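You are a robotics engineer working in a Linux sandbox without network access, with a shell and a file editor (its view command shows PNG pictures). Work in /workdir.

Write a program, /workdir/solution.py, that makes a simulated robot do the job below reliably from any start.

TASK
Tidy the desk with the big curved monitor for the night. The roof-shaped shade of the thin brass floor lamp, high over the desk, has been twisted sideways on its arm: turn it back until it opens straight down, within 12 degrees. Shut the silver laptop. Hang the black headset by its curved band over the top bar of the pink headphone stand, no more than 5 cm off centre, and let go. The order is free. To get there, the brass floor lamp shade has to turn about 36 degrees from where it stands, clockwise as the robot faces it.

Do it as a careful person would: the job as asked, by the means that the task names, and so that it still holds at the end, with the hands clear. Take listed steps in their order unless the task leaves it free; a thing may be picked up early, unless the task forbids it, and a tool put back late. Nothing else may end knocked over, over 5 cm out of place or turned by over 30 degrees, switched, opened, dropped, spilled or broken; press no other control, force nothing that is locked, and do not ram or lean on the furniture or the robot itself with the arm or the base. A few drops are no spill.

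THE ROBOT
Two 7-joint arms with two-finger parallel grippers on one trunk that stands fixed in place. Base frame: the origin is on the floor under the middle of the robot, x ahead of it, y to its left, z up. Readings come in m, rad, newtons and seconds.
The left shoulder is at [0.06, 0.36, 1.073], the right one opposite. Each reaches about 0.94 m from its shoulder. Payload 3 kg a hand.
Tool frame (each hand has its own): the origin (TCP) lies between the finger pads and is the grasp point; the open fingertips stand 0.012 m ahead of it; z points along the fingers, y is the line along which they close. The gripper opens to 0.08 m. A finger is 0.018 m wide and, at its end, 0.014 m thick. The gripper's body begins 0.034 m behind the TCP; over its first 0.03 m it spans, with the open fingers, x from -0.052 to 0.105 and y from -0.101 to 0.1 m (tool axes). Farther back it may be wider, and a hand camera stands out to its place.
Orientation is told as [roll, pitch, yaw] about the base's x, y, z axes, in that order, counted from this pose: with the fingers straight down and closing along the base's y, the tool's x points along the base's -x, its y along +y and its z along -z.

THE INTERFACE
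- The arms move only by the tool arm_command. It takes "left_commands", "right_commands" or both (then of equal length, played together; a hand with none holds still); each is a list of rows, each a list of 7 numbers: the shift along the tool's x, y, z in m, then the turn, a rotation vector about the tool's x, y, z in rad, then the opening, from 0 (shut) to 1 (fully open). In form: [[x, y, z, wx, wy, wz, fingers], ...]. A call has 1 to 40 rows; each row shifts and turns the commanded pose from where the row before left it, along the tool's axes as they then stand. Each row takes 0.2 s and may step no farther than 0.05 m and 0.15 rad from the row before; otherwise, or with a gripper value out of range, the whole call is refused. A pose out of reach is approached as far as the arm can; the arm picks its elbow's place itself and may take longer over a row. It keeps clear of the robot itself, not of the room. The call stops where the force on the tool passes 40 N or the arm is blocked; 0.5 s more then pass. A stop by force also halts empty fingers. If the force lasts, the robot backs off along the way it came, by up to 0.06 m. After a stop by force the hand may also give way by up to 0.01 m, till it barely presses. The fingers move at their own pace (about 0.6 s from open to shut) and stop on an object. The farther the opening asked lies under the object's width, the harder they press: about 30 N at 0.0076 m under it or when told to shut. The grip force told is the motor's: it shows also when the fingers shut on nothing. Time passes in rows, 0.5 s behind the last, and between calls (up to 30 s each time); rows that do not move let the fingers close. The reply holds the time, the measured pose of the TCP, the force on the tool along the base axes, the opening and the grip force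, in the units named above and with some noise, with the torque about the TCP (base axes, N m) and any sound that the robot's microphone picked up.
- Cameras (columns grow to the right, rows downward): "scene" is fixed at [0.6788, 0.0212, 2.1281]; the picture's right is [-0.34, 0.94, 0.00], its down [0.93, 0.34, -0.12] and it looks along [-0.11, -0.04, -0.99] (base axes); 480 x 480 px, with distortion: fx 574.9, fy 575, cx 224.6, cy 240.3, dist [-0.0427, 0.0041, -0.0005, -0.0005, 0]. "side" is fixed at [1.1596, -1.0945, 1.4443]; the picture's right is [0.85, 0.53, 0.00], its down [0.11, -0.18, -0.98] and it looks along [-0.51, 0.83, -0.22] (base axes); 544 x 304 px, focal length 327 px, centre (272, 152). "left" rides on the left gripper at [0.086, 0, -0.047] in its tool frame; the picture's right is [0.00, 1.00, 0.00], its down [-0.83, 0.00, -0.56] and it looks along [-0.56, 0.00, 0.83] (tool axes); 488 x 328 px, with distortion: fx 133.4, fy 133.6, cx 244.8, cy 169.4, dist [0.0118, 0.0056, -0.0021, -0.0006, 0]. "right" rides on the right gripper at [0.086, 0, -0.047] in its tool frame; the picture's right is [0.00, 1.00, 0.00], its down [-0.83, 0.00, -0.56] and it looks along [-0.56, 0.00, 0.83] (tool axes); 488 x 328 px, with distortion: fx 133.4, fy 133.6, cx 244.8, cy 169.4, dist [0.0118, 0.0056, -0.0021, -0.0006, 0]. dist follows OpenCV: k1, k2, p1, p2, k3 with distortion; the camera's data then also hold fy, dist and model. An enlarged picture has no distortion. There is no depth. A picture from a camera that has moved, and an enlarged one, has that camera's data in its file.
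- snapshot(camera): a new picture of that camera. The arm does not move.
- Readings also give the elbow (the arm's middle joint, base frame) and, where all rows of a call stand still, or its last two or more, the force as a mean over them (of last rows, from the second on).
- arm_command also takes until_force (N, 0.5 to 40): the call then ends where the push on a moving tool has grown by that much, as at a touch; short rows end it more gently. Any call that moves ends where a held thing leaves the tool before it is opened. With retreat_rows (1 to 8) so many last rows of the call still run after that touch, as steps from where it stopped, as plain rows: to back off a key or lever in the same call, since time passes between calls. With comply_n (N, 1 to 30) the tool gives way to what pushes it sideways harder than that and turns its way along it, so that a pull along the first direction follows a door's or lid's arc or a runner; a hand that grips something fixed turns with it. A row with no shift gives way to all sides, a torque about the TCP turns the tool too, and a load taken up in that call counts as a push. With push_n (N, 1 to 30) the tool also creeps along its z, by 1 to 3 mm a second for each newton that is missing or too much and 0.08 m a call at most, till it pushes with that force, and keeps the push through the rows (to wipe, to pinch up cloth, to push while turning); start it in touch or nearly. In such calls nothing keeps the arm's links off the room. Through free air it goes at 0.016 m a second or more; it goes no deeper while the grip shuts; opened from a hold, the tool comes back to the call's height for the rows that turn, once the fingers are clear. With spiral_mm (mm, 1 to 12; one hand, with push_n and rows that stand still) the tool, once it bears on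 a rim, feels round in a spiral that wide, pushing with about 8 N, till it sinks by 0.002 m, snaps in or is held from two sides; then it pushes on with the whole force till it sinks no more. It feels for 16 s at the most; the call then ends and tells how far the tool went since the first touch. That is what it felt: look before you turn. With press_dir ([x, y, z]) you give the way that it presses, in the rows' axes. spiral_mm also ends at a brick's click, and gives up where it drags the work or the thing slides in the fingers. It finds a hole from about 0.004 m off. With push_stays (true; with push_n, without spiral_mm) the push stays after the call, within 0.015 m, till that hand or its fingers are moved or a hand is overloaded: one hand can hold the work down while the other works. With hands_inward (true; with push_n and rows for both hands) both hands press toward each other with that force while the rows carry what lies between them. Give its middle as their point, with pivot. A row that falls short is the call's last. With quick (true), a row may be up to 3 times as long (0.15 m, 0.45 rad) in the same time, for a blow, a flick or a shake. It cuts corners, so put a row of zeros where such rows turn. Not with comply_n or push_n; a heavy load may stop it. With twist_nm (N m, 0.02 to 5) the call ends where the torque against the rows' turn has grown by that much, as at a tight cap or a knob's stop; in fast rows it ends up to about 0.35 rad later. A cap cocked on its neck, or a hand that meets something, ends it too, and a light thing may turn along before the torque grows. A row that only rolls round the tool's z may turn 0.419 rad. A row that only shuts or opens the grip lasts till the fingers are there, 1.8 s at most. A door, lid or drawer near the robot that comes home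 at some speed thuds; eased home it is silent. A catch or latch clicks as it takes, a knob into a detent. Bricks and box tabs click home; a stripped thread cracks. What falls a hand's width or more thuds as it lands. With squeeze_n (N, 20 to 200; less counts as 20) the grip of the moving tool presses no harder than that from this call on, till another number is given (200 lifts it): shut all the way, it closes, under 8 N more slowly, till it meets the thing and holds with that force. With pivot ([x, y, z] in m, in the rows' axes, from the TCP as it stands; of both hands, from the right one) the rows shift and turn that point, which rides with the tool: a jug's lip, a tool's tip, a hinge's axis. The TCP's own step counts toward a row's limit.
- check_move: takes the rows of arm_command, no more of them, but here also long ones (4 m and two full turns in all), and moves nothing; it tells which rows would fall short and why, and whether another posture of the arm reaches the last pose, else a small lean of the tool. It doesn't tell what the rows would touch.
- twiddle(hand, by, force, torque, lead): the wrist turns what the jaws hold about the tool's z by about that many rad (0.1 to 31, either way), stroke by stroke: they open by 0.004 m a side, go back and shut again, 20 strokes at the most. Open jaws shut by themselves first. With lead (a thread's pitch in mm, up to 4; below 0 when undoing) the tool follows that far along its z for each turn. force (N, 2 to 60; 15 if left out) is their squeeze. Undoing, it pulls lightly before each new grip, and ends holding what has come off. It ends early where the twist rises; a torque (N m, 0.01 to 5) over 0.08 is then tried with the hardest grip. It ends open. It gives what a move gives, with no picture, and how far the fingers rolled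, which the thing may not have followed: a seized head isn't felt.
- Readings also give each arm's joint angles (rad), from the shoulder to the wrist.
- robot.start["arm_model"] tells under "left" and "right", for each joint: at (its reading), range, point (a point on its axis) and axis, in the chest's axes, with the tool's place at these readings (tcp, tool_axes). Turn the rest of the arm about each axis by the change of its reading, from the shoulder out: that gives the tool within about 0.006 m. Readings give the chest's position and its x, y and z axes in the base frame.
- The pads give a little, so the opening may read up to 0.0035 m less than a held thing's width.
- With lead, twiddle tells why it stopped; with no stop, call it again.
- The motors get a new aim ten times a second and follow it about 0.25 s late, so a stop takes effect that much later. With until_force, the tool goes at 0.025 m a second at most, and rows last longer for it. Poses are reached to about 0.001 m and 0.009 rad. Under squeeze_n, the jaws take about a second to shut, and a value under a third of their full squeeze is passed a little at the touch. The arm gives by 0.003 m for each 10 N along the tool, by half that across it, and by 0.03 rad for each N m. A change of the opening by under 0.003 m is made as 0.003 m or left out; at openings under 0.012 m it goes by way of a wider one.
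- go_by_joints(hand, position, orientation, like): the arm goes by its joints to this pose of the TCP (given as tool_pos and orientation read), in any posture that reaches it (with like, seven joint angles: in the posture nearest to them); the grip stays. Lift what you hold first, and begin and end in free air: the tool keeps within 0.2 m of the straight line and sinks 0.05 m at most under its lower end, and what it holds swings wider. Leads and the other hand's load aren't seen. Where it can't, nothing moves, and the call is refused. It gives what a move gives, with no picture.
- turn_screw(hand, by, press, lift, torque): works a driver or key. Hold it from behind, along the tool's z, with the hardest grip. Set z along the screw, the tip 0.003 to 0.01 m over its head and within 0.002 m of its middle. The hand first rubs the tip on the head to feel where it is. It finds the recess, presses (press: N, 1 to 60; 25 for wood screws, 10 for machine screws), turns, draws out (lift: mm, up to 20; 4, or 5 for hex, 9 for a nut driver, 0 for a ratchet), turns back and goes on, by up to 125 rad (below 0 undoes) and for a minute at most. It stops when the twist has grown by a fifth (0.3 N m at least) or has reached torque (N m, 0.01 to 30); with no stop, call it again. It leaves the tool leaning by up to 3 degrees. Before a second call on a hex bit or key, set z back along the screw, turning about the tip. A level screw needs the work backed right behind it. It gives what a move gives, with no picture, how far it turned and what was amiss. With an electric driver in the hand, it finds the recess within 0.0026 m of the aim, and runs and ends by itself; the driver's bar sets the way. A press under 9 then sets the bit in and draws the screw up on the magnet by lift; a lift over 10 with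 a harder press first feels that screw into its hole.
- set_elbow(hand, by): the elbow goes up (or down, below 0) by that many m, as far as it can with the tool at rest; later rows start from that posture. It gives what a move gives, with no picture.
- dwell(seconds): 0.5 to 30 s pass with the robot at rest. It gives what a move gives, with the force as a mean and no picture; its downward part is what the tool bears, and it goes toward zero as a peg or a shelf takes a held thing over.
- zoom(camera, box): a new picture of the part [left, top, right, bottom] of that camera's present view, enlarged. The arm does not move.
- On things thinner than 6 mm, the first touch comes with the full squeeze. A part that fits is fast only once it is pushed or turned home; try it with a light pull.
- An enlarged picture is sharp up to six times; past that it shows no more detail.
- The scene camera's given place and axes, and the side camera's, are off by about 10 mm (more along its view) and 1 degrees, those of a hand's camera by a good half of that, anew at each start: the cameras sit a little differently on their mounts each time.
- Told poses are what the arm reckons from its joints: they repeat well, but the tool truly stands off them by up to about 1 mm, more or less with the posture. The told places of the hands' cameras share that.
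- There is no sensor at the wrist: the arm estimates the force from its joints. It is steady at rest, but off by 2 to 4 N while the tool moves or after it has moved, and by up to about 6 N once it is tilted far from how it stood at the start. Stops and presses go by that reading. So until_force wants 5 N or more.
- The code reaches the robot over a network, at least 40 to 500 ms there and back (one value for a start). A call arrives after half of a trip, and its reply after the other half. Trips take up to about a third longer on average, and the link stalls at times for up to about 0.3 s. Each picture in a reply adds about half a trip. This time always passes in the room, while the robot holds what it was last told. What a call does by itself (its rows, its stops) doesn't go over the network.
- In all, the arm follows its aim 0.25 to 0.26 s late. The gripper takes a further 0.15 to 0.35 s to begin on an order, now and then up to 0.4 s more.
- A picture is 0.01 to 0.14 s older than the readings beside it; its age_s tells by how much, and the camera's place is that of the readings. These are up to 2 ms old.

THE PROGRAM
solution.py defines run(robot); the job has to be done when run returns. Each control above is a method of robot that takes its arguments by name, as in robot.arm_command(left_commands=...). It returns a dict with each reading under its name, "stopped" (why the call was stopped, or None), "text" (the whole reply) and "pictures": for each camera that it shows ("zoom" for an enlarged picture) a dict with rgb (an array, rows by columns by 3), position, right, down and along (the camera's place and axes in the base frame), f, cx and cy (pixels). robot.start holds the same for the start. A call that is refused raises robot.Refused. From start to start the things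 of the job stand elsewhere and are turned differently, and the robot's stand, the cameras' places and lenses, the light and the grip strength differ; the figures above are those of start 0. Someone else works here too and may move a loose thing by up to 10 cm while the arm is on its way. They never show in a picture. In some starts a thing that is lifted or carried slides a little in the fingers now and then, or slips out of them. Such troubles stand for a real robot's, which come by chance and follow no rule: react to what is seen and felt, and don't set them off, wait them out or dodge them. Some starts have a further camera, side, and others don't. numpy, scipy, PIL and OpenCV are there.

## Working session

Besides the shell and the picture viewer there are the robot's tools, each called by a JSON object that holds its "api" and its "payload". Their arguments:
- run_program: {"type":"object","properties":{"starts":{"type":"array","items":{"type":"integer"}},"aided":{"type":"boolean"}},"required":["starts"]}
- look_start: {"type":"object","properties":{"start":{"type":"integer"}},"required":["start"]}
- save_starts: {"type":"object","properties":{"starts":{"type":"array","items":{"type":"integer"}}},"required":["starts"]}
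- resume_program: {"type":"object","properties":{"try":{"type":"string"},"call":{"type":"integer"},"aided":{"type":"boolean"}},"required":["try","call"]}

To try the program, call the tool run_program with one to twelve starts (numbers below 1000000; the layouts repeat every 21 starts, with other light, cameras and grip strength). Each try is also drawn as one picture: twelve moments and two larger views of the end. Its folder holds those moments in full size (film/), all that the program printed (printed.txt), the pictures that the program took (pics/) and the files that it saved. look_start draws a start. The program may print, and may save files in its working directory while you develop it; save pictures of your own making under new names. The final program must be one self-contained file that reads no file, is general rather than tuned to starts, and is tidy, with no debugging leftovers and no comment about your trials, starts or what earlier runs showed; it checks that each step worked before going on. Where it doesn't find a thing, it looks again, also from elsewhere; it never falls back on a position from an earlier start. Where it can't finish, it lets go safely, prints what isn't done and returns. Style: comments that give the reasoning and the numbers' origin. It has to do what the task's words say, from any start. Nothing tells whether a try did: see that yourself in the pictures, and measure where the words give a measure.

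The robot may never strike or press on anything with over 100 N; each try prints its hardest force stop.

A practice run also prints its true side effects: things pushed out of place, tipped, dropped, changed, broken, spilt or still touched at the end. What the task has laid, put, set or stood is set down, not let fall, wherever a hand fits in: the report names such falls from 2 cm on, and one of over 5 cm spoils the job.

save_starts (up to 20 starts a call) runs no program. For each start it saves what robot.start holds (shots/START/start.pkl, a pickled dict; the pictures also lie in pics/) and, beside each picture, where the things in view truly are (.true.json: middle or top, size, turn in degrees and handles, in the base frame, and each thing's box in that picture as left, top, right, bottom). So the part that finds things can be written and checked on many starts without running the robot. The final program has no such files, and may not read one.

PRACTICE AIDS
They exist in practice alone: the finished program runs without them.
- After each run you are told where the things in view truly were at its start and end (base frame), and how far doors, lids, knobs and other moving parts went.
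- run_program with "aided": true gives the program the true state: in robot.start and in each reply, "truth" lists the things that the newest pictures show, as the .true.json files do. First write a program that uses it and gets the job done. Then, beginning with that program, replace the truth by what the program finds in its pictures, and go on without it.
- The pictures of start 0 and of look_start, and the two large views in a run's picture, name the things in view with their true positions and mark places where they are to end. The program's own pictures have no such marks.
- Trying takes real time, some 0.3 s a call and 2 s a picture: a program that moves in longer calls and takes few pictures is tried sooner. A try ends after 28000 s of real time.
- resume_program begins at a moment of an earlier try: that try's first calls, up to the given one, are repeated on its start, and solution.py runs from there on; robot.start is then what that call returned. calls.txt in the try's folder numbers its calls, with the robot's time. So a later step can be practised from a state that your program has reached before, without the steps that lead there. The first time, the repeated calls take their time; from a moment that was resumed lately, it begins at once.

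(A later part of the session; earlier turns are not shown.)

```bash
cd /workdir && cat mk.sh && wc -l src/*.py && cat src/p1_vision.py
```

```text
#!/bin/bash
# mk.sh [final | extra.py]
cd /workdir
if [ "$1" = final ]; then cat src/p1_vision.py src/p2_arm.py src/p3_job.py > solution.py
else cat src/p1_vision.py src/p2_arm.py src/p3_job.py $1 src/dev_tail.py > solution.py; fi
python3 -m py_compile solution.py && echo built
   70 src/dev_tail.py
  403 src/p1_vision.py
  230 src/p2_arm.py
  542 src/p3_job.py
 1245 total
"""Tidy the desk: level the lamp's shade, hang the headset, shut the laptop.

Things are found by matching the outline of a simple model to the pictures of
the two hand cameras. The same fits also measure how each camera really sits on
its mount, which brings the told error of about 6 mm down to about 1 mm.

Lengths are in metres, angles in radians unless a name or comment says degrees.
The models' dimensions were measured on the things themselves.
"""
import itertools
from collections import namedtuple

import cv2
import numpy as np
from scipy.ndimage import map_coordinates
from scipy.spatial.transform import Rotation

rad = np.radians
UP = np.array([0.0, 0.0, 1.0])
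DESK = 0.72     # height of the desk's top; a first guess that the fits refine


class Trouble(Exception):
    """A step went wrong; the text says how."""


class NotSeen(Trouble):
    """The pictures don't show a thing where it was expected."""


# ------------------------------------------------------------------ geometry

# A pose is an array of these seven numbers; LID only counts for the laptop.
X, Y, Z, ROLL, PITCH, YAW, LID = range(7)


def pose_of(x=0.0, y=0.0, z=0.0, roll=0.0, pitch=0.0, yaw=0.0, lid=0.0):
    return np.array([x, y, z, roll, pitch, yaw, lid], float)


def turn(roll=0.0, pitch=0.0, yaw=0.0):
    return Rotation.from_euler('xyz', [roll, pitch, yaw]).as_matrix()


def frame(place, axes):
    """The 4 x 4 matrix of a frame with that origin and those axes (columns)."""
    matrix = np.eye(4)
    matrix[:3, :3], matrix[:3, 3] = axes, place
    return matrix


def shift(x=0.0, y=0.0, z=0.0):
    return frame([x, y, z], np.eye(3))


def spin(roll=0.0, pitch=0.0, yaw=0.0):
    return frame([0, 0, 0], turn(roll, pitch, yaw))


def frame_of(pose):
    return frame(pose[:3], turn(*pose[ROLL:LID]))


def pose_from(matrix):
    angles = Rotation.from_matrix(matrix[:3, :3]).as_euler('xyz')
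    return pose_of(*matrix[:3, 3], *angles)


def at_height(matrix, z):
    return shift(z=z - matrix[Z, 3]) @ matrix


def seen_from(first, second):
    """The second frame in the first frame's own coordinates."""
    return np.linalg.inv(first) @ second


def apart(first, second):
    """Distance and angle between two frames."""
    step = seen_from(first, second)
    return np.linalg.norm(step[:3, 3]), Rotation.from_matrix(step[:3, :3]).magnitude()


def wrap(angle, low, period=2 * np.pi):
    return (angle - low) % period + low


FINGERS_DOWN = spin(pitch=np.pi)    # the tool's axes at orientation [0, 0, 0]


# -------------------------------------------------------------------- models
# A model is a list of convex parts, each given by its corner points.

def box(xs, ys, zs):
    return np.array(list(itertools.product(xs, ys, zs)), float)


def lathe(profile, sides=24):
    """A body of revolution about z from its (radius, z) pairs."""
    angles = np.arange(sides) * 2 * np.pi / sides
    return np.array([[r * np.cos(a), r * np.sin(a), z] for r, z in profile for a in angles])


def rounded_box(half, radius):
    ways = np.array([w for w in itertools.product((0, 1), repeat=3) if any(w)], float)
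    ways /= np.linalg.norm(ways, axis=1, keepdims=True)
    corner = np.array(half) - radius + radius * ways
    return np.vstack([sign * corner for sign in box(*[(-1, 1)] * 3)])


RIDGE = np.array([0.0034, 0.0358])      # (y, z) of the upper edge of the shade's left plate
EAVES = np.array([0.0541, -0.0101])     # and of its lower edge


def shade_parts():
    """Origin: the turning axis at the open front end; x runs to the lamp's arm."""
    length, socket_radius, socket_length = 0.191, 0.0228, 0.0745
    plates = [np.array([[x, side * (y + out), z + out]
                        for x in (0, length) for y, z in (RIDGE, EAVES) for out in (-0.0007, 0.0007)])
              for side in (-1, 1)]
    gable = np.array([[length, side * y, z] for y, z in (RIDGE, EAVES) for side in (-1, 1)])
    socket = lathe([(socket_radius, length), (socket_radius, length + socket_length)])[:, [2, 0, 1]]
    return plates + [gable, socket]


def stand_parts():
    """Origin: under the middle of the foot; the top bar rises along x by 28 degrees."""
    foot = lathe([(0.0507, 0), (0.0527, 0.002), (0.0527, 0.008), (0.0507, 0.010)])
    post = lathe([(0.0054, 0.010), (0.0054, 0.168)], 12) + [0.011, 0, 0]
    bar = rounded_box([0.0377, 0.0144, 0.0035], 0.002) @ turn(pitch=rad(-28)).T + [-0.0131, 0, 0.1614]
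    return [part @ turn(pitch=rad(-1.4)).T for part in (foot, post, bar)]   # it leans a little


CUP_RADIUS = 0.042
BAND_RADIUS = 0.0077                    # the band is a round tube
BAND_CENTRE, BAND_WIDE, BAND_HIGH = 0.0535, 0.077, 0.0813   # its middle line is half an ellipse


def band_point(x):
    """The point of the band's middle line that lies x beside its top."""
    return np.array([x, 0, BAND_CENTRE + BAND_HIGH * np.sqrt(1 - (x / BAND_WIDE) ** 2)])


def headset_parts():
    """Origin: midway between the cups; x runs through both, z to the top of the band."""
    half_thick, edge = 0.017, 0.010
    profile = [(CUP_RADIUS - edge + edge * np.cos(a), side * (half_thick - edge + edge * np.sin(a)))
               for side in (-1, 1) for a in np.linspace(0, np.pi / 2, 4)]
    cups = [lathe(profile)[:, [2, 0, 1]] + [side * 0.065, 0, 0] for side in (-1, 1)]
    circle = lathe([(BAND_RADIUS, 0)], 12)
    rings = []
    for a in np.linspace(0, np.pi, 13):
        middle = np.array([BAND_WIDE * np.cos(a), 0, BAND_CENTRE + BAND_HIGH * np.sin(a)])
        outward = np.array([BAND_HIGH * np.cos(a), 0, BAND_WIDE * np.sin(a)])
        rings.append(middle + circle[:, :1] * [0, 1, 0] + circle[:, 1:2] * outward / np.linalg.norm(outward))
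    rings = [rings[0] - 0.017 * UP] + rings + [rings[-1] - 0.017 * UP]   # the ends enter the cups
    return cups + [np.vstack(pair) for pair in zip(rings, rings[1:])]


def open_laptop_parts(lid):
    """Origin: the middle of the hinge; x points to the rear. The screen and the field of keys."""
    screen = box((-0.213, -0.014), (-0.1546, 0.1546), (0.0007,)) @ turn(pitch=lid).T
    keys = box((-0.141, -0.0344), (-0.1405, 0.1405), (-0.0028,))
    return [screen, keys]


COVER_HEIGHT = 0.006    # the lid's outside lies that far from the hinge's axis


def cover_parts(lid):
    """The same laptop once its screen is hidden: the outside of its lid."""
    return [box((-0.2225, -0.001), (-0.1613, 0.1613), (COVER_HEIGHT,)) @ turn(pitch=lid).T]


# The colour tests work on the logarithms of red, green and blue, so that the
# strength of the light drops out of their differences.

def pinkness(r, g, b):
    return 3 * (r - g - 0.8 * np.abs(g - b))    # wood is reddish too, but lacks blue


def brassiness(r, g, b):
    return np.clip(np.minimum(g - b, 3 * (r - g) + 0.2), 0, 0.7)    # yellow, but not leaf green


def darkness(r, g, b):
    return -np.clip((r + g + b) / 3, 3.2, 5.2)  # all below level 25 is black, above 180 light


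def silveriness(r, g, b):
    return b - r + 0.5 * g  # bluer and lighter than the wood


def rigid(parts):
    return lambda lid: parts


# parts(lid) gives the model. An edge counts where colour() drops by contrast.
# grain is the step of the search grid. spread is the prior doubt about each
# number of the pose: small for what the desk fixes, such as the height.
Thing = namedtuple('Thing', 'name parts colour contrast grain spread')

SHADE = Thing('lamp shade', rigid(shade_parts()), brassiness, 0.12, 0.016,
              pose_of(0.03, 0.03, 0.03, 0.5, 0.003, 0.1))
STAND = Thing('headphone stand', rigid(stand_parts()), pinkness, 0.08, 0.008,
              pose_of(0.03, 0.03, 0.001, 0.005, 0.005, 0.3))
HEADSET = Thing('headset', rigid(headset_parts()), darkness, 0.15, 0.008,
                pose_of(0.03, 0.03, 0.001, 0.1, 0.005, 0.3))
LOOSE_HEADSET = HEADSET._replace(spread=pose_of(0.02, 0.02, 0.01, 0.2, 0.1, 0.2))   # held, hung or fallen
LAPTOP = Thing('laptop', open_laptop_parts, darkness, 0.15, 0.016,
               pose_of(0.03, 0.03, 0.001, 0, 0, 0.2, 0.3))
COVER = LAPTOP._replace(parts=cover_parts, colour=silveriness, contrast=0.1)


def corners(thing, pose):
    """All corner points of the model at that pose, in the base frame."""
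    return np.vstack(thing.parts(pose[LID])) @ turn(*pose[ROLL:LID]).T + pose[:3]


def middle_of(thing, pose):
    points = corners(thing, pose)
    return (points.min(0) + points.max(0)) / 2


# -------------------------------------------------------------------- vision

HANDS = ('left', 'right')
# support is the share of the outline that was found, per view; mounts and doubt are as in Eyes.
Fit = namedtuple('Fit', 'thing pose support mounts doubt')


def camera_frame(picture):
    """The told frame of a camera: x to the right, y down, z along its view."""
    axes = np.array([picture['right'], picture['down'], picture['along']], float).T
    return frame(picture['position'], Rotation.from_matrix(axes).as_matrix())


class View:
    """An enlarged, and thus undistorted, picture from one hand's camera."""

    def __init__(self, picture, hand):
        self.camera = camera_frame(picture)
        self.focal = picture['f']
        # The told centre counts from the picture's corner, arrays from the first pixel's middle.
        self.centre = np.array([picture['cx'], picture['cy']]) - 0.5
        self.size = np.array(picture['rgb'].shape[1::-1])
        self.slot = slice(6 * HANDS.index(hand), 6 * HANDS.index(hand) + 6)
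        self.rgb = cv2.GaussianBlur(picture['rgb'].astype(np.float32), (0, 0), 0.7)

    def colour(self, thing):
        return thing.colour(*np.log(self.rgb + 8).transpose(2, 0, 1))   # the 8 tames grain in the dark

    def project(self, points, mounts):
        """Pixels of points, allowing for the camera's shift and turn on its mount."""
        error = mounts[self.slot]
        local = (points - self.camera[:3, 3]) @ self.camera[:3, :3] - error[:3]
        local = local @ cv2.Rodrigues(error[3:])[0]
        return self.focal * local[..., :2] / np.maximum(local[..., 2:], 0.01) + self.centre

    def pixels_per_metre(self, point):
        return self.focal / max((point - self.camera[:3, 3]) @ self.camera[:3, 2], 0.05)

    def holds(self, pixels):
        return ((pixels > 2) & (pixels < self.size - 3)).all(-1)


class Outline:
    """Samples along a model's silhouette in one view, each tied to an edge of the model."""

    def __init__(self, thing, pose, view, mounts, spacing=4.0):
        pixels = view.project(corners(thing, pose), mounts)
        bounds = np.cumsum([0] + [len(part) for part in thing.parts(pose[LID])])
        covered = np.zeros(view.size[::-1], np.uint8)
        samples = []
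        for low, high in zip(bounds, bounds[1:]):
            hull = low + cv2.convexHull(pixels[low:high].astype(np.float32), returnPoints=False).ravel()
            cv2.fillConvexPoly(covered, np.round(8 * pixels[hull]).astype(np.int32), 1, shift=3)
            following = np.roll(hull, -1)
            sides = pixels[following] - pixels[hull]
            lengths = np.linalg.norm(sides, axis=1) + 1e-9
            run = np.r_[0, np.cumsum(lengths)]
            along = np.arange(spacing / 2, min(run[-1], 5000), spacing)
            side = np.searchsorted(run, along) - 1
            samples.append((hull[side], following[side], ((along - run[side]) / lengths[side])[:, None],
                            sides[side][:, ::-1] * [1, -1] / lengths[side, None]))
        self.first, self.second, self.share, self.normals = map(np.concatenate, zip(*samples))
        # Samples that lie on another part are not on the silhouette.
        spots = self.between(pixels)
        outside = np.round(spots + 2.5 * self.normals).astype(int).clip(0, view.size - 1)
        self.keep(view.holds(spots) & (covered[outside[:, 1], outside[:, 0]] == 0))
        self.pixels = self.between(pixels)

    def between(self, values):
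        return values[self.first] * (1 - self.share) + values[self.second] * self.share

    def keep(self, chosen):
        self.first, self.second = self.first[chosen], self.second[chosen]
        self.share, self.normals = self.share[chosen], self.normals[chosen]


def nearest_edges(colour, outline, reach):
    """Offset (pixels, outward) and strength of the best drop of colour across each sample."""
    # Wide windows at long reach overlook thin lines, such as those between the keys.
    window = int(max(3, reach * 0.8))
    count = int(2 * reach) + 1
    offsets = np.arange(-count - window, count + window + 1) / 2
    spots = outline.pixels[:, None] + offsets[:, None] * outline.normals[:, None]
    values = map_coordinates(colour, [spots[..., 1], spots[..., 0]], order=1, mode='nearest')
    sums = np.c_[np.zeros(len(values)), np.cumsum(values, 1)]
    at = np.arange(window, len(offsets) - window)
    drop = (sums[:, at] - sums[:, at - window] - sums[:, at + window + 1] + sums[:, at + 1]) / window
    offsets = offsets[at]
    best = 1 + (drop * (1 - 0.4 * (offsets / reach) ** 2))[:, 1:-1].argmax(1)   # near edges first
    before, peak, after = (drop[np.arange(len(best)), best + k] for k in (-1, 0, 1))
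    fraction = np.clip((after - before) / np.maximum(4 * peak - 2 * before - 2 * after, 1e-6), -1, 1)
    return offsets[best] + fraction / 2, peak


class Eyes:
    """Finds and measures things in views, and learns the cameras' mounts on the way."""

    def __init__(self):
        self.mounts = np.zeros(12)      # per hand: shift and turn of the camera, in its own axes
        self.doubt = np.diag(([0.005, 0.005, 0.01] + [0.008] * 3) * 2) ** 2   # their told size

    def fit(self, thing, guess, views, reach):
        """Pull the model from the guess onto the edges that lie within reach of its outline."""
        colours = [view.colour(thing) for view in views]
        prior = np.r_[guess, self.mounts]
        stiffness = np.zeros((19, 19))
        stiffness[:7, :7] = np.diag(1 / np.maximum(thing.spread, 1e-6) ** 2)
        stiffness[7:, 7:] = np.linalg.inv(self.doubt)
        state = prior.copy()
        reaches = [reach * 0.7 ** k for k in range(12) if reach * 0.7 ** k > 0.002] + [0.002] * 2
        for reach in reaches:
            matches = [self.match(thing, state, view, colour, reach) for view, colour in zip(views, colours)]
            for _ in range(2):
                normal, pull = stiffness.copy(), stiffness @ (prior - state)
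                for misses, weigh, _ in matches:
                    miss = misses(state)
                    slopes = np.array([(misses(state + 1e-5 * axis) - miss) / 1e-5 for axis in np.eye(19)])
                    normal += slopes * weigh(miss) @ slopes.T
                    pull -= slopes * weigh(miss) @ miss
                state += np.linalg.solve(normal, pull)
        support = np.array([self.match(thing, state, view, colour, 0.004)[2]
                            for view, colour in zip(views, colours)])
        return Fit(thing, state[:7], support, state[7:], np.linalg.inv(normal)[7:, 7:])

    def best_fit(self, thing, guesses, views):
        """A long reach pulls in from afar but may end on a shadow, so each guess also gets a short one."""
        fits = [self.fit(thing, guess, views, grains * thing.grain) for guess in guesses for grains in (2, 0.7)]
        return max(fits, key=lambda fit: fit.support.mean())

    def learn(self, fit):
        """Keep what a fit says of the mounts. Models' errors don't average out, so some doubt stays."""
        self.mounts = fit.mounts
        self.doubt = fit.doubt + np.diag(([0.0004] * 3 + [0.001] * 3) * 2) ** 2

    @staticmethod
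    def match(thing, state, view, colour, reach):
        """Pair the outline with edges: their misses for any state, their weights, and the support."""
        scale = view.pixels_per_metre(middle_of(thing, state[:7]))
        reach = max(2.0, reach * scale)
        outline = Outline(thing, state[:7], view, state[7:])
        offsets, strengths = nearest_edges(colour, outline, reach)
        found = strengths > thing.contrast
        support = np.sum(found & (np.abs(offsets) < max(1.2, 0.0018 * scale))) / max(len(found), 30)
        edges = (outline.pixels + offsets[:, None] * outline.normals)[found]
        outline.keep(found)

        def misses(state):
            pixels = outline.between(view.project(corners(thing, state[:7]), state[7:]))
            return ((pixels - edges) * outline.normals).sum(1)

        def weigh(miss):
            # Cauchy weights ignore stray edges. Neighbours err alike, so that a
            # whole view counts as no more than 40 independent samples.
            noise = max(0.7, reach / 4)
            return min(1, 40 / max(len(miss), 1)) / (noise ** 2 + miss ** 2)

        return misses, weigh, support

    def search(self, thing, guesses, views, offsets=np.zeros((1, 3))):
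        """Try each guess at each offset, and fit those whose outlines follow the colour best."""
        slopes = []
        for view in views:
            # So blurred, an edge is still felt from the nearest node of the grid.
            blur = max(1.0, 0.6 * thing.grain * view.pixels_per_metre(np.mean(guesses, 0)[:3]))
            smooth = cv2.GaussianBlur(view.colour(thing), (0, 0), blur)
            slopes.append(np.dstack(np.gradient(smooth)[::-1]) * blur / thing.contrast)
        ranked = []
        for guess in guesses:
            points, scores = corners(thing, guess), np.zeros(len(offsets))
            for view, slope in zip(views, slopes):
                outline = Outline(thing, guess, view, self.mounts)
                outline.keep(slice(None, None, 1 + len(outline.share) // 60))
                pixels = view.project(outline.between(points) + offsets[:, None], self.mounts)
                cells = np.round(pixels).astype(int).clip(0, view.size - 1)
                drops = -(slope[cells[..., 1], cells[..., 0]] * outline.normals).sum(-1)
                scores += (np.tanh(drops) * view.holds(pixels)).sum(1) / max(len(outline.share), 30)
            ranked.append((scores.max(), guess + pose_of(*offsets[scores.argmax()])))
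        ranked.sort(key=lambda entry: -entry[0])
        return self.best_fit(thing, [pose for _, pose in ranked[:4]], views)
```

```bash
cd /workdir && cat src/p2_arm.py
```

```text
# ---------------------------------------------------------------------- arms

FULL_GAP = 0.08


def tool_frame(x, y, z, pitch=0.0, yaw=0.0):
    """A tool pose, its angles counted from fingers straight down."""
    return shift(x, y, z) @ spin(pitch=pitch, yaw=yaw) @ FINGERS_DOWN


class Arm:
    """One arm with its gripper and camera, moved by frames of the tool."""

    def __init__(self, robot, hand):
        self.robot, self.hand = robot, hand
        self.reply = robot.start
        self.opening = min(FULL_GAP, self.gap)  # the gap that the following rows ask for
        self.lens = robot.start['pictures'][hand]
        self.camera = seen_from(self.tool, camera_frame(self.lens))
        self.posture = None     # the joint angles with which it first came to rest

    @property
    def tool(self):
        return (frame(self.reply[self.hand + '_tool_pos'], turn(*self.reply[self.hand + '_orientation']))
                @ FINGERS_DOWN)

    @property
    def gap(self):
        return self.reply[self.hand + '_finger_gap']

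    def play(self, rows, **options):
        """Play rows, 40 a call; tells why they were stopped, if they were."""
        rows = [[*map(float, row), float(self.opening / FULL_GAP)] for row in rows]
        for first in range(0, len(rows), 40):
            try:
                self.reply = self.robot.arm_command(**{self.hand + '_commands': rows[first:first + 40]},
                                                    **options)
            except self.robot.Refused as refusal:
                raise Trouble(f'a move was refused: {refusal}') from refusal
            if self.reply['stopped']:
                return self.reply['stopped']
        return None

    def move(self, *goals, step=0.04, **options):
        """Head straight from goal to goal, by one step a row; tells why it was stopped, if it was."""
        rows, here = [], self.tool
        for goal in goals:
            way = seen_from(here, goal)
            rotation = Rotation.from_matrix(way[:3, :3]).as_rotvec()
            length, angle = apart(here, goal)
            # A row may turn 0.15 rad; slow moves turn slowly too.
            count = int(np.ceil(max(length / step, angle / min(0.14, 4 * step), 1)))
            rows += [[*Rotation.from_rotvec(-k * rotation / count).apply(way[:3, 3] / count),
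                      *rotation / count] for k in range(count)]
            here = goal
        return self.play(rows, **options)

    def go(self, *goals, exact=True, **options):
        """Move through the goals. A stop is trouble; if exact, so is an end out of reach."""
        stopped = self.move(*goals, **options)
        if exact and not stopped and apart(self.tool, goals[-1])[0] > 0.003:
            # Rows count from the commanded pose, which a push leaves ahead of the real one.
            stopped = self.move(goals[-1], **options)
        if stopped:
            raise Trouble(f'the {self.hand} hand was stopped: {stopped}')
        distance, angle = apart(self.tool, goals[-1])
        if exact and (distance > 0.008 or angle > 0.06):
            raise Trouble(f'the {self.hand} hand fell {distance:.3f} m and {angle:.2f} rad short')

    def unwind(self, place):
        """Straight moves wind the joints up, even to their ends: take the first posture at rest again."""
        joints = list(self.reply[self.hand + '_joint angles'])
        self.posture = self.posture or joints
        if np.abs(np.subtract(joints, self.posture)).max() > 0.6:
            try:
                self.reply = self.robot.go_by_joints(hand=self.hand, position=list(place),
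                                                     orientation=[0, 0, 0], like=self.posture)
            except self.robot.Refused as refusal:
                print(f'The {self.hand} arm keeps its posture: {refusal}')

    def grip(self, opening, **options):
        self.opening = opening
        self.play([[0] * 6], **options)

    def let_go(self, back=0.11):
        """Open by 8 mm a side and draw back along the fingers, which frees them from any hold."""
        self.grip(min(FULL_GAP, self.gap + 0.016))
        self.move(self.tool @ shift(z=-back), step=0.02)

    def viewpoint(self, target, yaw, tilt, distance):
        """The tool pose whose camera sees target from that distance, heading and tilt off vertical."""
        # The camera looks 34 degrees past the fingers. Aimed 10 degrees beyond
        # the target, it keeps the target clear of the fingers in the picture.
        axes = tool_frame(0, 0, 0, rad(24) - tilt, yaw)[:3, :3]
        sight = turn(pitch=-tilt, yaw=yaw) @ -UP
        return frame(target - distance * sight - axes @ self.camera[:3, 3], axes)

    def look(self, points, margin=0.0):
        """A view of the points, with a margin round them, from where the hand is."""
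        points = (points[:, None] + margin * np.vstack([np.eye(3), -np.eye(3)])).reshape(-1, 3)
        camera = self.tool @ self.camera
        local = (points - camera[:3, 3]) @ camera[:3, :3]
        pixels = self.lens['f'] * local[:, :2] / np.maximum(local[:, 2:], 0.01)
        pixels = (pixels + [self.lens['cx'], self.lens['cy']]).clip(0, self.lens['rgb'].shape[1::-1])
        if np.ptp(pixels, axis=0).min() < 8:
            raise Trouble(f'the {self.hand} camera has no view of the place')
        part = [int(edge) for edge in (*pixels.min(0), *pixels.max(0))]
        try:
            return View(self.robot.zoom(camera=self.hand, box=part)['pictures']['zoom'], self.hand)
        except self.robot.Refused as refusal:
            raise Trouble(f'a picture was refused: {refusal}') from refusal


# ------------------------------------------------------------ finding things

def grid(*axes):
    return np.array(list(itertools.product(*axes)), float)


def steps(low, high, step):
    return np.arange(low, high + step / 2, step)


# Places of the left and the right hand from which to look for things: at the desk's
# front edge, above all that stands on it and short of the lamp. They rest at the first.
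LOOKOUTS = [((0.30, 0.22, 1.35), (0.30, -0.42, 1.35)),
            ((0.30, 0.02, 1.20), (0.32, -0.32, 1.20)),
            ((0.32, 0.42, 1.20), (0.28, -0.10, 1.30))]
# What the arms can reach on and over the desk.
DESK_SPACE = box((0.20, 0.95), (-0.55, 0.55), (DESK, DESK + 0.2))
LAMP_SPACE = box((0.45, 0.95), (-0.35, 0.35), (1.15, 1.45))
# Support from which a fit is worth a closer look, counts as the thing, and ends a search.
LIKELY, FOUND, CERTAIN = 0.3, 0.5, 0.75


class Rig:
    """Both arms with their cameras: finds things and measures them."""

    def __init__(self, robot):
        self.left, self.right = Arm(robot, 'left'), Arm(robot, 'right')
        self.eyes = Eyes()
        self.overhead = LAMP_SPACE  # the box that the wrists keep out of: the shade's, once seen

    def near_lamp(self, tool):
        """Hand and wrist reach 0.28 m behind the TCP and 0.11 m round that line."""
        spine = tool[:3, 3] - np.outer(steps(0.04, 0.24, 0.05), tool[:3, 2])
        gaps = spine - spine.clip(self.overhead.min(0), self.overhead.max(0))
        return np.linalg.norm(gaps / [0.14, 0.14, 0.06], axis=1).min() < 1

    def travel(self, arm, goal, **options):
        """Go through free air. If the lamp is in the way, height is only changed in front of it."""
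        way = [goal]
        if any(map(self.near_lamp, np.linspace(arm.tool, goal, 15))):
            front = self.overhead[:, X].min() - 0.15
            way = [shift(x=min(0.0, front - end[X, 3])) @ end for end in (arm.tool, goal)] + way
        arm.go(*way, **options)

    def look_out(self, places, pitch=0.0):
        for arm, place in zip((self.left, self.right), places):
            arm.opening = FULL_GAP
            if np.max(apart(arm.tool, tool_frame(*place, pitch))) > 0.02:
                self.travel(arm, tool_frame(*place, pitch), exact=False)

    def rest(self):
        self.look_out(LOOKOUTS[0])
        for arm, place in zip((self.left, self.right), LOOKOUTS[0]):
            arm.unwind(place)

    def sightings(self, kinds, space):
        """Rough fits from one pair of lookouts after another; kinds are (thing, attitudes) to try."""
        aloft = space is LAMP_SPACE
        axes = 3 if aloft else 2
        # Tiles of 0.2 m are small enough for one outline to serve all over them.
        tiles = grid(*[steps(low + 0.08, high, 0.2) for low, high in zip(space.min(0), space.max(0))][:axes])
        for lookouts in LOOKOUTS:
            self.rest()
            self.look_out(lookouts, rad(-45 if aloft else 0))
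            views = [arm.look(space) for arm in (self.left, self.right)]
            self.rest()
            fits = []
            for thing, attitudes in kinds:
                span = steps(-0.1, 0.1, thing.grain)
                guesses = [attitude + pose_of(*tile) for attitude in attitudes for tile in tiles]
                fits.append(self.eyes.search(thing, guesses, views, grid(span, span, span if aloft else [0])))
                if fits[-1].support.mean() > CERTAIN:
                    break
            best = max(fits, key=lambda fit: fit.support.mean())
            if best.support.mean() > LIKELY:
                yield best

    def locate(self, kinds, space, arm, sights):
        """Search for a thing with both cameras, then measure it from close by with one."""
        for rough in self.sightings(kinds, space):
            try:
                return self.measure(rough.thing, rough.pose, arm, sights)
            except NotSeen:
                continue
        raise NotSeen(f'the {kinds[0][0].name} was not found')

    def face(self, arm, target, heading, tilt, distance):
        """Go to a viewpoint (degrees), leaning back as far as it takes to clear the lamp."""
        for lean in range(tilt, tilt + 41, 4):
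            tool = arm.viewpoint(target, rad(heading), rad(lean), distance)
            if not self.near_lamp(tool):
                return self.travel(arm, tool, exact=False)
        raise NotSeen('the lamp is in the way of a closer look')

    def measure(self, thing, pose, arm, sights):
        """The pose of a thing from views on several sides; sights are (heading, tilt, distance)."""
        views = []
        for sight in sights:
            self.face(arm, middle_of(thing, pose), *sight)
            views.append(arm.look(corners(thing, pose), margin=0.025))
        fit = self.eyes.best_fit(thing, [pose], views)
        if fit.support.mean() < FOUND:
            raise NotSeen(f'the {thing.name} is not where it was taken to be')
        if fit.support.min() > FOUND:
            self.eyes.learn(fit)
        return fit.pose

    def confirm(self, thing, guesses, arms):
        """Look again from where the hands are, since things get moved, or slide in the fingers."""
        views = [arm.look(np.vstack([corners(thing, guess) for guess in guesses]), margin=0.02)
                 for arm in arms]
        fit = self.eyes.search(thing, guesses, views)
        if fit.support.mean() < FOUND:
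            raise NotSeen(f'the {thing.name} is no longer where it was')
        return fit.pose
```

```bash
cd /workdir && sed -n 1,420p src/p3_job.py
```

```text
# ------------------------------------------------------------------ the lamp

class LampJob:
    """Turns the shade level with the left hand."""

    KINDS = [(SHADE, [pose_of(roll=rad(roll)) for roll in (-36, 0, 36)])]
    SIGHTS = [(-35, 70, 0.36), (12, 70, 0.36), (-8, 95, 0.34)]
    LEVEL = rad(5)  # well inside the 12 degrees asked for; the fit is good to 1

    def __init__(self, rig):
        self.rig, self.arm = rig, rig.left

    def spot(self):
        """A rough look is enough to keep the wrists off the shade while they work under it."""
        best = 0
        for rough in self.rig.sightings(self.KINDS, LAMP_SPACE):
            if rough.support.mean() > best:
                best, self.rig.overhead = rough.support.mean(), corners(SHADE, rough.pose)
            if best > FOUND:
                return

    def do(self):
        shade = self.rig.locate(self.KINDS, LAMP_SPACE, self.arm, self.SIGHTS)
        if abs(shade[ROLL]) > self.LEVEL:
            self.twist(shade)
            shade[ROLL] = 0
            shade = self.rig.measure(SHADE, shade, self.arm, self.SIGHTS[::-1])
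        if abs(shade[ROLL]) > self.LEVEL:
            raise Trouble(f'the shade is {np.degrees(shade[ROLL]):.0f} degrees off')

    def twist(self, shade):
        """Pinch the front end of the left plate, far from bulb and switch, and roll about the axis."""
        arm = self.arm
        slope = (RIDGE - EAVES) / np.linalg.norm(RIDGE - EAVES)
        pinch = EAVES + 0.022 * slope   # low enough for the inner finger to clear the other plate

        def hold(roll, depth):
            pose = pose_of(*shade[:3], roll, shade[PITCH], shade[YAW])
            return (frame_of(pose) @ shift(depth, *pinch) @ spin(roll=np.arctan2(-slope[0], slope[1]))
                    @ tool_frame(0, 0, 0, pitch=rad(-90)))

        arm.opening = 0.04
        arm.go(hold(shade[ROLL], -0.09))
        try:
            arm.go(hold(shade[ROLL], 0.012), step=0.015, until_force=12)
            arm.grip(0, squeeze_n=200)
            if not 0.0005 < arm.gap < 0.005:    # the sheet reads 0.002
                raise Trouble('the fingers missed the shade')
            # Whether it followed is for the pictures to say.
            arm.move(*[hold(roll, 0.012) for roll in np.linspace(shade[ROLL], 0, 13)[1:]])
        finally:
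            arm.let_go()
            arm.opening = FULL_GAP


# --------------------------------------------------------------- the headset

def rolled(headset, roll):
    """The headset's pose once it has rolled on its cups to that lean."""
    travel = turn(yaw=headset[YAW]) @ [0, CUP_RADIUS * (headset[ROLL] - roll), 0]
    return pose_of(*headset[:3] + travel, roll, headset[PITCH], headset[YAW])


def other_way_round(headset):
    """The headset looks the same half a turn on, so this pose describes it as well."""
    return pose_from(frame_of(headset) @ spin(yaw=np.pi))


def pinch_frame(headset, along, square=False):
    """Fingers that close across the band at that distance from its top: upright, or square to it."""
    here, onward = ((frame_of(headset) @ [*band_point(x), 1])[:3] for x in (along, along + 0.001))
    x, y, z = onward - here
    pitch = -np.arctan2(z, np.hypot(x, y)) if square else 0.0
    # The pads reach 0.01 m either way; 2 mm deep leaves more room for a slide.
    return tool_frame(*here, pitch, np.arctan2(y, x)) @ shift(z=0.002)


def raised_pinch(headset):
    """Where the fingers take a fallen band to lift it: over the ground that it now covers."""
    pinch = pinch_frame(headset, 0)
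    return frame([*0.4 * pinch[:2, 3] + 0.6 * headset[:2], DESK + 0.185], pinch[:3, :3])


class HeadsetJob:
    """Hangs the headset with the left hand; the right one watches from the side and helps."""

    STANDING = DESK + CUP_RADIUS
    LYING = rad(104)    # its roll with the band's top on the desk
    FALLEN = rad(35)    # from this roll on, the band has to be raised before it can be carried
    FLAT = rad(55)      # from this roll on, the gripper's body clears the band when it takes a cup
    ALOFT = DESK + 0.24     # here the fingertips pass over stand and headset, the wrist under the lamp
    STAND_KINDS = [(STAND, [pose_of(z=DESK + 0.001, yaw=rad(yaw)) for yaw in range(-180, 180, 45)])]
    STAND_SIGHTS = [(35, 35, 0.36), (0, 24, 0.36), (-70, 35, 0.34)]
    SIGHTS = [(0, 14, 0.38), (-70, 22, 0.38)]
    # The bar slopes, so the band only stays on it lengthwise, borne by both its ends. That
    # puts the headset's origin here in the stand's frame, the cups 0.014 m over the desk.
    HUNG = np.array([0.0095, 0.0, 0.056])
    PINCH = 0.028   # so far from the band's top, the fingers pass the bar's high end by 9 mm
    CAGE = 0.022    # at this gap the band is free to roll and slide, but cannot fall over
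    # It is carried leaning, and slowly, so that it tends to topple onto free desk should it slip.
    LEAN = rad(12)
    # Stations on the way (x, distance beside the stand, z, lean): where the headset, 0.092 m
    # in radius, has room to turn; just short of the bar; and over it, clear of both its ends.
    ROUTE = [(-0.03, 0.14, 0.072, LEAN), (0.006, 0.04, 0.072, LEAN), (0.006, 0.0, 0.072, 0.0)]

    def __init__(self, rig):
        self.rig, self.arm, self.helper = rig, rig.left, rig.right
        self.stand = None
        self.held = None        # the headset's frame in the tool's
        self.hung = None        # its pose when last seen on the stand
        self.barred = False     # whether the hand has met something on its way down to the band

    # ---- the whole step

    def do(self):
        if self.hung is not None and self.still_hangs():
            return
        headset = self.survey()
        pulls = 0
        while abs(headset[ROLL]) > self.FLAT and self.cramped(headset):
            if pulls == 2:
                raise Trouble('the hand has no room to reach the band')
            self.pull_free(headset)
            headset, pulls = self.survey(), pulls + 1
        if not self.hangs(headset):
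            try:
                (self.stand_up if self.cramped(headset) else self.pick)(headset)
                self.carry()
                headset = self.hook_on()
            except Trouble:
                self.give_up_hold()
                raise
            headset = self.rig.measure(LOOSE_HEADSET, headset, self.arm, self.SIGHTS)
            if not self.hangs(headset):
                raise Trouble('the headset did not stay on the bar')
        self.hung = headset

    def survey(self):
        """Find the stand, and the headset in whatever way it stands, lies or hangs; tells its pose."""
        self.stand = self.rig.locate(self.STAND_KINDS, DESK_SPACE, self.arm, self.STAND_SIGHTS)
        upright = [pose_of(z=self.STANDING, yaw=rad(yaw)) for yaw in range(0, 180, 12)]
        others = [pose_of(z=self.STANDING, roll=self.LYING * quarters / 4, yaw=rad(yaw))
                  for quarters in (1, 2, 3, 4) for yaw in range(0, 360, 15)]
        others.append(pose_of(z=self.stand[Z] + self.HUNG[2], yaw=self.stand[YAW]))
        headset = self.rig.locate([(HEADSET, upright), (LOOSE_HEADSET, upright + others)],
                                  DESK_SPACE, self.arm, self.SIGHTS)
        # Take the way round that suits the range of the left wrist.
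        return other_way_round(headset) if wrap(headset[YAW], rad(-135)) > rad(45) else headset

    def still_hangs(self):
        headset, self.hung = self.hung, None
        try:
            self.stand = self.rig.measure(STAND, self.stand, self.arm, self.STAND_SIGHTS[::2])
            return self.hangs(self.rig.measure(LOOSE_HEADSET, headset, self.arm, self.SIGHTS))
        except NotSeen:
            return False

    # ---- the headset and the stand

    @property
    def site(self):
        """The stand's frame, set level."""
        return frame_of(pose_of(*self.stand[:3], yaw=self.stand[YAW]))

    def on_site(self, headset, point=(0, 0, 0)):
        """A point of the headset in the stand's frame."""
        return (seen_from(self.site, frame_of(headset)) @ [*point, 1])[:3]

    def side_of(self, headset):
        """Which side of the bar the headset is on; from over it, the side with the free desk."""
        return 1 if self.on_site(headset)[1] > 0.02 else -1

    def hangs(self, headset):
        """The band's top is over the bar (0.029 m wide), and the cups are off the desk."""
        x, y, _ = self.on_site(headset, band_point(0))
        return abs(x) < 0.03 and abs(y) < 0.014 and self.on_site(headset)[2] > self.HUNG[2] - 0.007

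    def spot_on(self, headset):
        """How far from its top to pinch the band."""
        if abs(headset[ROLL]) > self.FALLEN:
            return 0.0
        x, y, _ = self.on_site(headset, band_point(0))
        beside_bar = abs(y) < 0.055     # then the open fingers only get down beyond its high end
        return np.clip(self.HUNG[0] + self.PINCH - x, self.PINCH, 0.05) if beside_bar else self.PINCH

    # ---- after a fall

    def cramped(self, headset):
        """Whether the gripper's body has no room to come down to a leaning band, or to raise it."""
        if abs(headset[ROLL]) < rad(15):
            return False    # the body stays above the bar
        # Only the desk's front strip is free: from 0.11 m behind the stand on, things stand 0.14 m high.
        clutter = self.stand[:3] + grid([0.11, 0.2, 0.3], steps(-0.5, 0.5, 0.05), [0.14])
        obstacles = np.vstack([corners(STAND, self.stand), clutter])
        pinch = pinch_frame(headset, self.spot_on(headset))
        places = np.linspace(pinch[:3, 3], raised_pinch(headset)[:3, 3], 5)
        x, y, z = ((obstacles - places[:, None]) @ pinch[:3, :3]).T
        # The body's told extent, with 0.012 m to spare round it and 0.003 m under it.
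        return self.barred or np.any((-0.064 < x) & (x < 0.117) & (abs(y) < 0.113) & (z < -0.031))

    def stand_up(self, headset):
        """Cage a leaning band by its near shoulder, clear of the bar; roll it upright and take hold."""
        arm, upright, self.barred = self.arm, rolled(headset, 0), False
        way = [pinch_frame(rolled(headset, roll), -0.06, square=True)
               for roll in np.linspace(headset[ROLL], 0, 7)]
        way += [pinch_frame(upright, along, square=True) for along in steps(-0.05, 0, 0.01)]
        arm.opening = 0.036
        self.rig.travel(arm, way[0] @ shift(z=-0.14))
        arm.go(way[0], step=0.005, until_force=8)
        arm.grip(self.CAGE)
        arm.go(*way[1:], step=0.008)
        self.take_hold(upright)

    def pull_free(self, headset):
        """Take a lying headset by a cup, and lay it along the free strip of desk beside the stand."""
        self.barred = False
        if headset[ROLL] > 0:
            headset = other_way_round(headset)  # now the band lies toward its own y
        heading = wrap(headset[YAW] + np.pi / 2, rad(-135))
        # The short side of the gripper's body has to face the band; each wrist can do so for half a turn.
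        arm, laid = (self.arm, rad(-90)) if heading < rad(45) else (self.helper, rad(90))
        cup = max(((frame_of(headset) @ [side * 0.065, 0, 0, 1])[:3] for side in (-1, 1)),
                  key=lambda cup: np.linalg.norm(cup[:2] - self.stand[:2]))
        grasp = tool_frame(*cup + 0.02 * UP, yaw=heading)   # the body ends 0.012 m over the cup's rim
        # Its middle, 0.05 m from the cups, goes so far out that the body will pass the bar, and turns there.
        middle = frame_of(pose_of(*headset[:3], yaw=heading)) @ shift(x=0.05)
        goal = self.stand[:2] + [-0.05, self.side_of(headset) * 0.235]
        way = [frame_of(pose_of(*goal, min(headset[Z], self.STANDING) + 0.002, yaw=yaw)) @ seen_from(middle, grasp)
               for yaw in np.linspace(heading, laid, 7)]
        self.rig.rest()
        arm.opening = 0.06
        self.rig.travel(arm, at_height(grasp, self.ALOFT))
        try:
            arm.go(grasp, step=0.005, until_force=8)
            arm.grip(0, squeeze_n=20)
            if not 0.028 < arm.gap < 0.04:      # a cup is 0.034 m thick
                raise Trouble('the fingers missed the cup')
            arm.move(*way, step=0.005, until_force=15)
        finally:
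            arm.let_go(back=self.ALOFT - arm.tool[Z, 3])

    # ---- what is in the hand

    @property
    def headset(self):
        return pose_from(self.arm.tool @ self.held)

    def tool_for(self, headset_frame):
        return headset_frame @ np.linalg.inv(self.held)

    def holding(self):
        return self.arm.opening == 0 and 0.012 < self.arm.gap < 0.02    # the band reads 0.016

    def close_on(self, headset, **options):
        self.held = seen_from(self.arm.tool, frame_of(headset))
        self.arm.grip(0, **options)
        if not self.holding():
            raise Trouble('the fingers missed the band')

    def check_hold(self, arms, rolls=(0,)):
        """See how the headset now sits in the fingers; tells how far it has moved in them."""
        if not self.holding():
            raise Trouble('the headset slipped out of the fingers')
        # It slides toward the fingertips, swings about the pads' centre, or rolls about the band.
        guesses = [pose_from(self.arm.tool @ shift(z=slide) @ spin(roll, rad(swing)) @ self.held)
                   for slide in (0, 0.007, 0.014) for roll in rolls for swing in range(-18, 19, 6)]
        before = self.held
        self.held = seen_from(self.arm.tool, frame_of(self.rig.confirm(LOOSE_HEADSET, guesses, arms)))
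        return apart(before, self.held)[0]

    def well_held(self):
        distance, angle = apart(np.linalg.inv(self.held), pinch_frame(pose_of(), self.PINCH))
        return distance < 0.007 and angle < rad(12)

    # ---- picking it up

    def pick(self, headset):
        arm, along = self.arm, self.spot_on(headset)
        arm.opening = 0.036
        # Look on the way down, last with the fingertips 0.01 m over a standing band.
        self.rig.travel(arm, at_height(pinch_frame(headset, along), self.ALOFT))
        headset = self.rig.confirm(HEADSET, [headset], [arm])
        arm.go(at_height(pinch_frame(headset, along), DESK + 0.208), step=0.015)
        headset = self.rig.confirm(HEADSET, [headset], [arm])
        pinch = pinch_frame(headset, along)
        # Over a lying band, this ends with the fingertips on the desk, 0.006 m short: hence the slow end.
        if (arm.move(at_height(pinch, arm.tool[Z, 3]), shift(z=0.012) @ pinch, step=0.004, until_force=8)
                or arm.move(pinch, step=0.0015, until_force=8)):
            self.barred = arm.tool[Z, 3] > pinch[Z, 3] + 0.011
            if self.barred:
                raise Trouble('something bars the way to the band')
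            arm.move(shift(z=0.001) @ arm.tool)
        if abs(headset[ROLL]) > self.FALLEN:
            # The band rolls between lightly shut pads as it rises, and the cups come under it.
            self.close_on(headset, squeeze_n=20)
            arm.go(raised_pinch(headset), step=0.01)
            self.check_hold([arm], np.linspace(0, headset[ROLL], 13))
            self.take_hold(self.set_down())
        else:
            self.close_on(headset, squeeze_n=200)
            self.check_hold([arm])

    def set_down(self):
        """Lower both cups onto the desk and loosen the fingers; tells the headset's pose."""
        level = self.headset
        level[Z], level[PITCH] = max(level[Z], self.STANDING), 0
        self.arm.go(self.tool_for(frame_of(level)), step=0.01)
        level[Z] = self.STANDING - 0.007
        self.arm.move(self.tool_for(frame_of(level)), step=0.002, until_force=6)
        self.arm.grip(self.CAGE)
        return self.headset

    def take_hold(self, headset):
        """Grip a caged headset upright and at the right spot. Let go of, it would topple."""
        headset = self.rig.confirm(LOOSE_HEADSET, [headset], [self.arm])
        for _ in range(4):
            along = (np.linalg.inv(frame_of(headset)) @ self.arm.tool)[0, 3].clip(-0.05, 0.05)
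            if abs(headset[ROLL]) < rad(4) and abs(along - self.PINCH) < 0.003:
                break
            # Follow the arc of its lean, and then the arch of its band.
            way = [pinch_frame(rolled(headset, roll), along) for roll in np.linspace(headset[ROLL], 0, 5)]
            headset = rolled(headset, 0)
            way += [pinch_frame(headset, x) for x in np.linspace(along, self.PINCH, 4)[1:]]
            self.arm.go(*way, step=0.008)
            guesses = [rolled(headset, rad(roll)) for roll in (-10, 0, 10)]
            headset = self.rig.confirm(LOOSE_HEADSET, guesses, [self.arm])
        self.arm.go(pinch_frame(headset, self.PINCH), step=0.008)
        self.close_on(headset, squeeze_n=200)
        self.check_hold([self.arm])

    def give_up_hold(self):
        """Set a held headset down clear of the stand, and take the hand away."""
        if self.holding():
            try:
                self.step_aside()
                self.set_down()
            except Trouble as trouble:
                print('While setting the headset down:', trouble)
        self.arm.let_go(back=max(0.0, self.ALOFT - self.arm.tool[Z, 3]))

    # ---- taking it to the stand

    def at_stand(self, x, y, z, roll=0.0):
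        """The tool pose that holds the headset at that place in the stand's frame."""
        return self.tool_for(self.site @ shift(x, y, z) @ spin(roll))

    def step_aside(self):
        """Take the headset sideways out of the stand's way, if need be."""
        _, y, z = self.on_site(self.headset)
        _, room, height, _ = self.ROUTE[0]
        if abs(y) < room - 0.005:
            # Near the stand the cups have to clear its foot, and the band its bar.
            raised = shift(z=max(0.0, height - z) if abs(y) < 0.1 else 0.0) @ self.arm.tool
            aside = self.site[:3, 1] * (self.side_of(self.headset) * room - y)
            self.arm.go(raised, shift(*aside) @ raised, step=0.01)

    def lift(self):
        """Bring the headset off the desk and clear of the stand, sitting well in the fingers."""
        for _ in range(4):
            headset = self.headset
            # It leans away from the stand if close by, else chiefly away from the desk's front edge.
            close = np.linalg.norm(self.on_site(headset)[:2]) < 0.12
            safe = self.site[:3, 1] * self.side_of(headset) * 0.1 + [0.0 if close else 1.0, 0, 0]
            roll = np.copysign(self.LEAN, safe @ turn(yaw=headset[YAW]) @ [0, -1, 0])
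            leaning = self.tool_for(frame_of(rolled(headset, roll)))
            self.arm.go(leaning, shift(z=0.016) @ leaning, step=0.01)
            self.check_hold([self.arm])
            # A poor hold is mended on the spot, unless the bar is in the fingers' way there.
            if self.well_held() or abs(self.on_site(self.headset)[Y]) < 0.065:
                self.step_aside()
            if self.well_held():
                return
            self.take_hold(self.set_down())
        raise Trouble('the band sits badly in the fingers')

    def carry(self):
        """From station to station, going on only when headset and stand are where they should be."""
        arms, station = [self.arm, self.helper], 0
        self.lift()
        for _ in range(15):
            x, beside, z, lean = self.ROUTE[station]
            side = self.side_of(self.headset)
            self.arm.go(*[self.at_stand(x, side * beside, z, roll)
                          for roll in (self.headset[ROLL], -side * lean)], step=0.005)
            if station == 0:
                self.rig.face(self.helper, self.stand[:3] + [0, -0.07, 0.11], 72, 60, 0.48)
            slide = self.check_hold(arms)
            if station < len(self.ROUTE) - 1 and self.check_stand(arms) > 0.005:
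                self.step_aside()
                station = 0
            elif station == 0 and not self.well_held():
                self.take_hold(self.set_down())
                self.lift()
            elif slide < 0.004:
                station += 1
                if station == len(self.ROUTE):
                    return
        raise Trouble('the headset keeps sliding in the fingers')

    def check_stand(self, arms):
        """See where the stand now is; tells how far it has been moved."""
        before = self.stand
        try:
            self.stand = self.rig.confirm(STAND, [before], arms)
        except NotSeen:
            views = [arm.look(corners(STAND, before), margin=0.13) for arm in arms]
            span = steps(-0.12, 0.12, STAND.grain)
            guesses = [before + pose_of(yaw=rad(yaw)) for yaw in range(-180, 180, 30)]
            rough = self.rig.eyes.search(STAND, guesses, views, grid(span, span, [0]))
            self.stand = self.rig.confirm(STAND, [rough.pose], arms)
        return np.linalg.norm(self.stand[:3] - before[:3])

    def hook_on(self):
        """Lower the band until the bar bears it, and let go; tells where the headset is."""
        self.arm.go(self.at_stand(*self.HUNG + 0.008 * UP), step=0.005)
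        self.arm.move(self.at_stand(*self.HUNG - 0.006 * UP), step=0.002, until_force=6)
        headset = self.headset
        self.arm.grip(self.CAGE)    # it settles between the fingers before they leave
```

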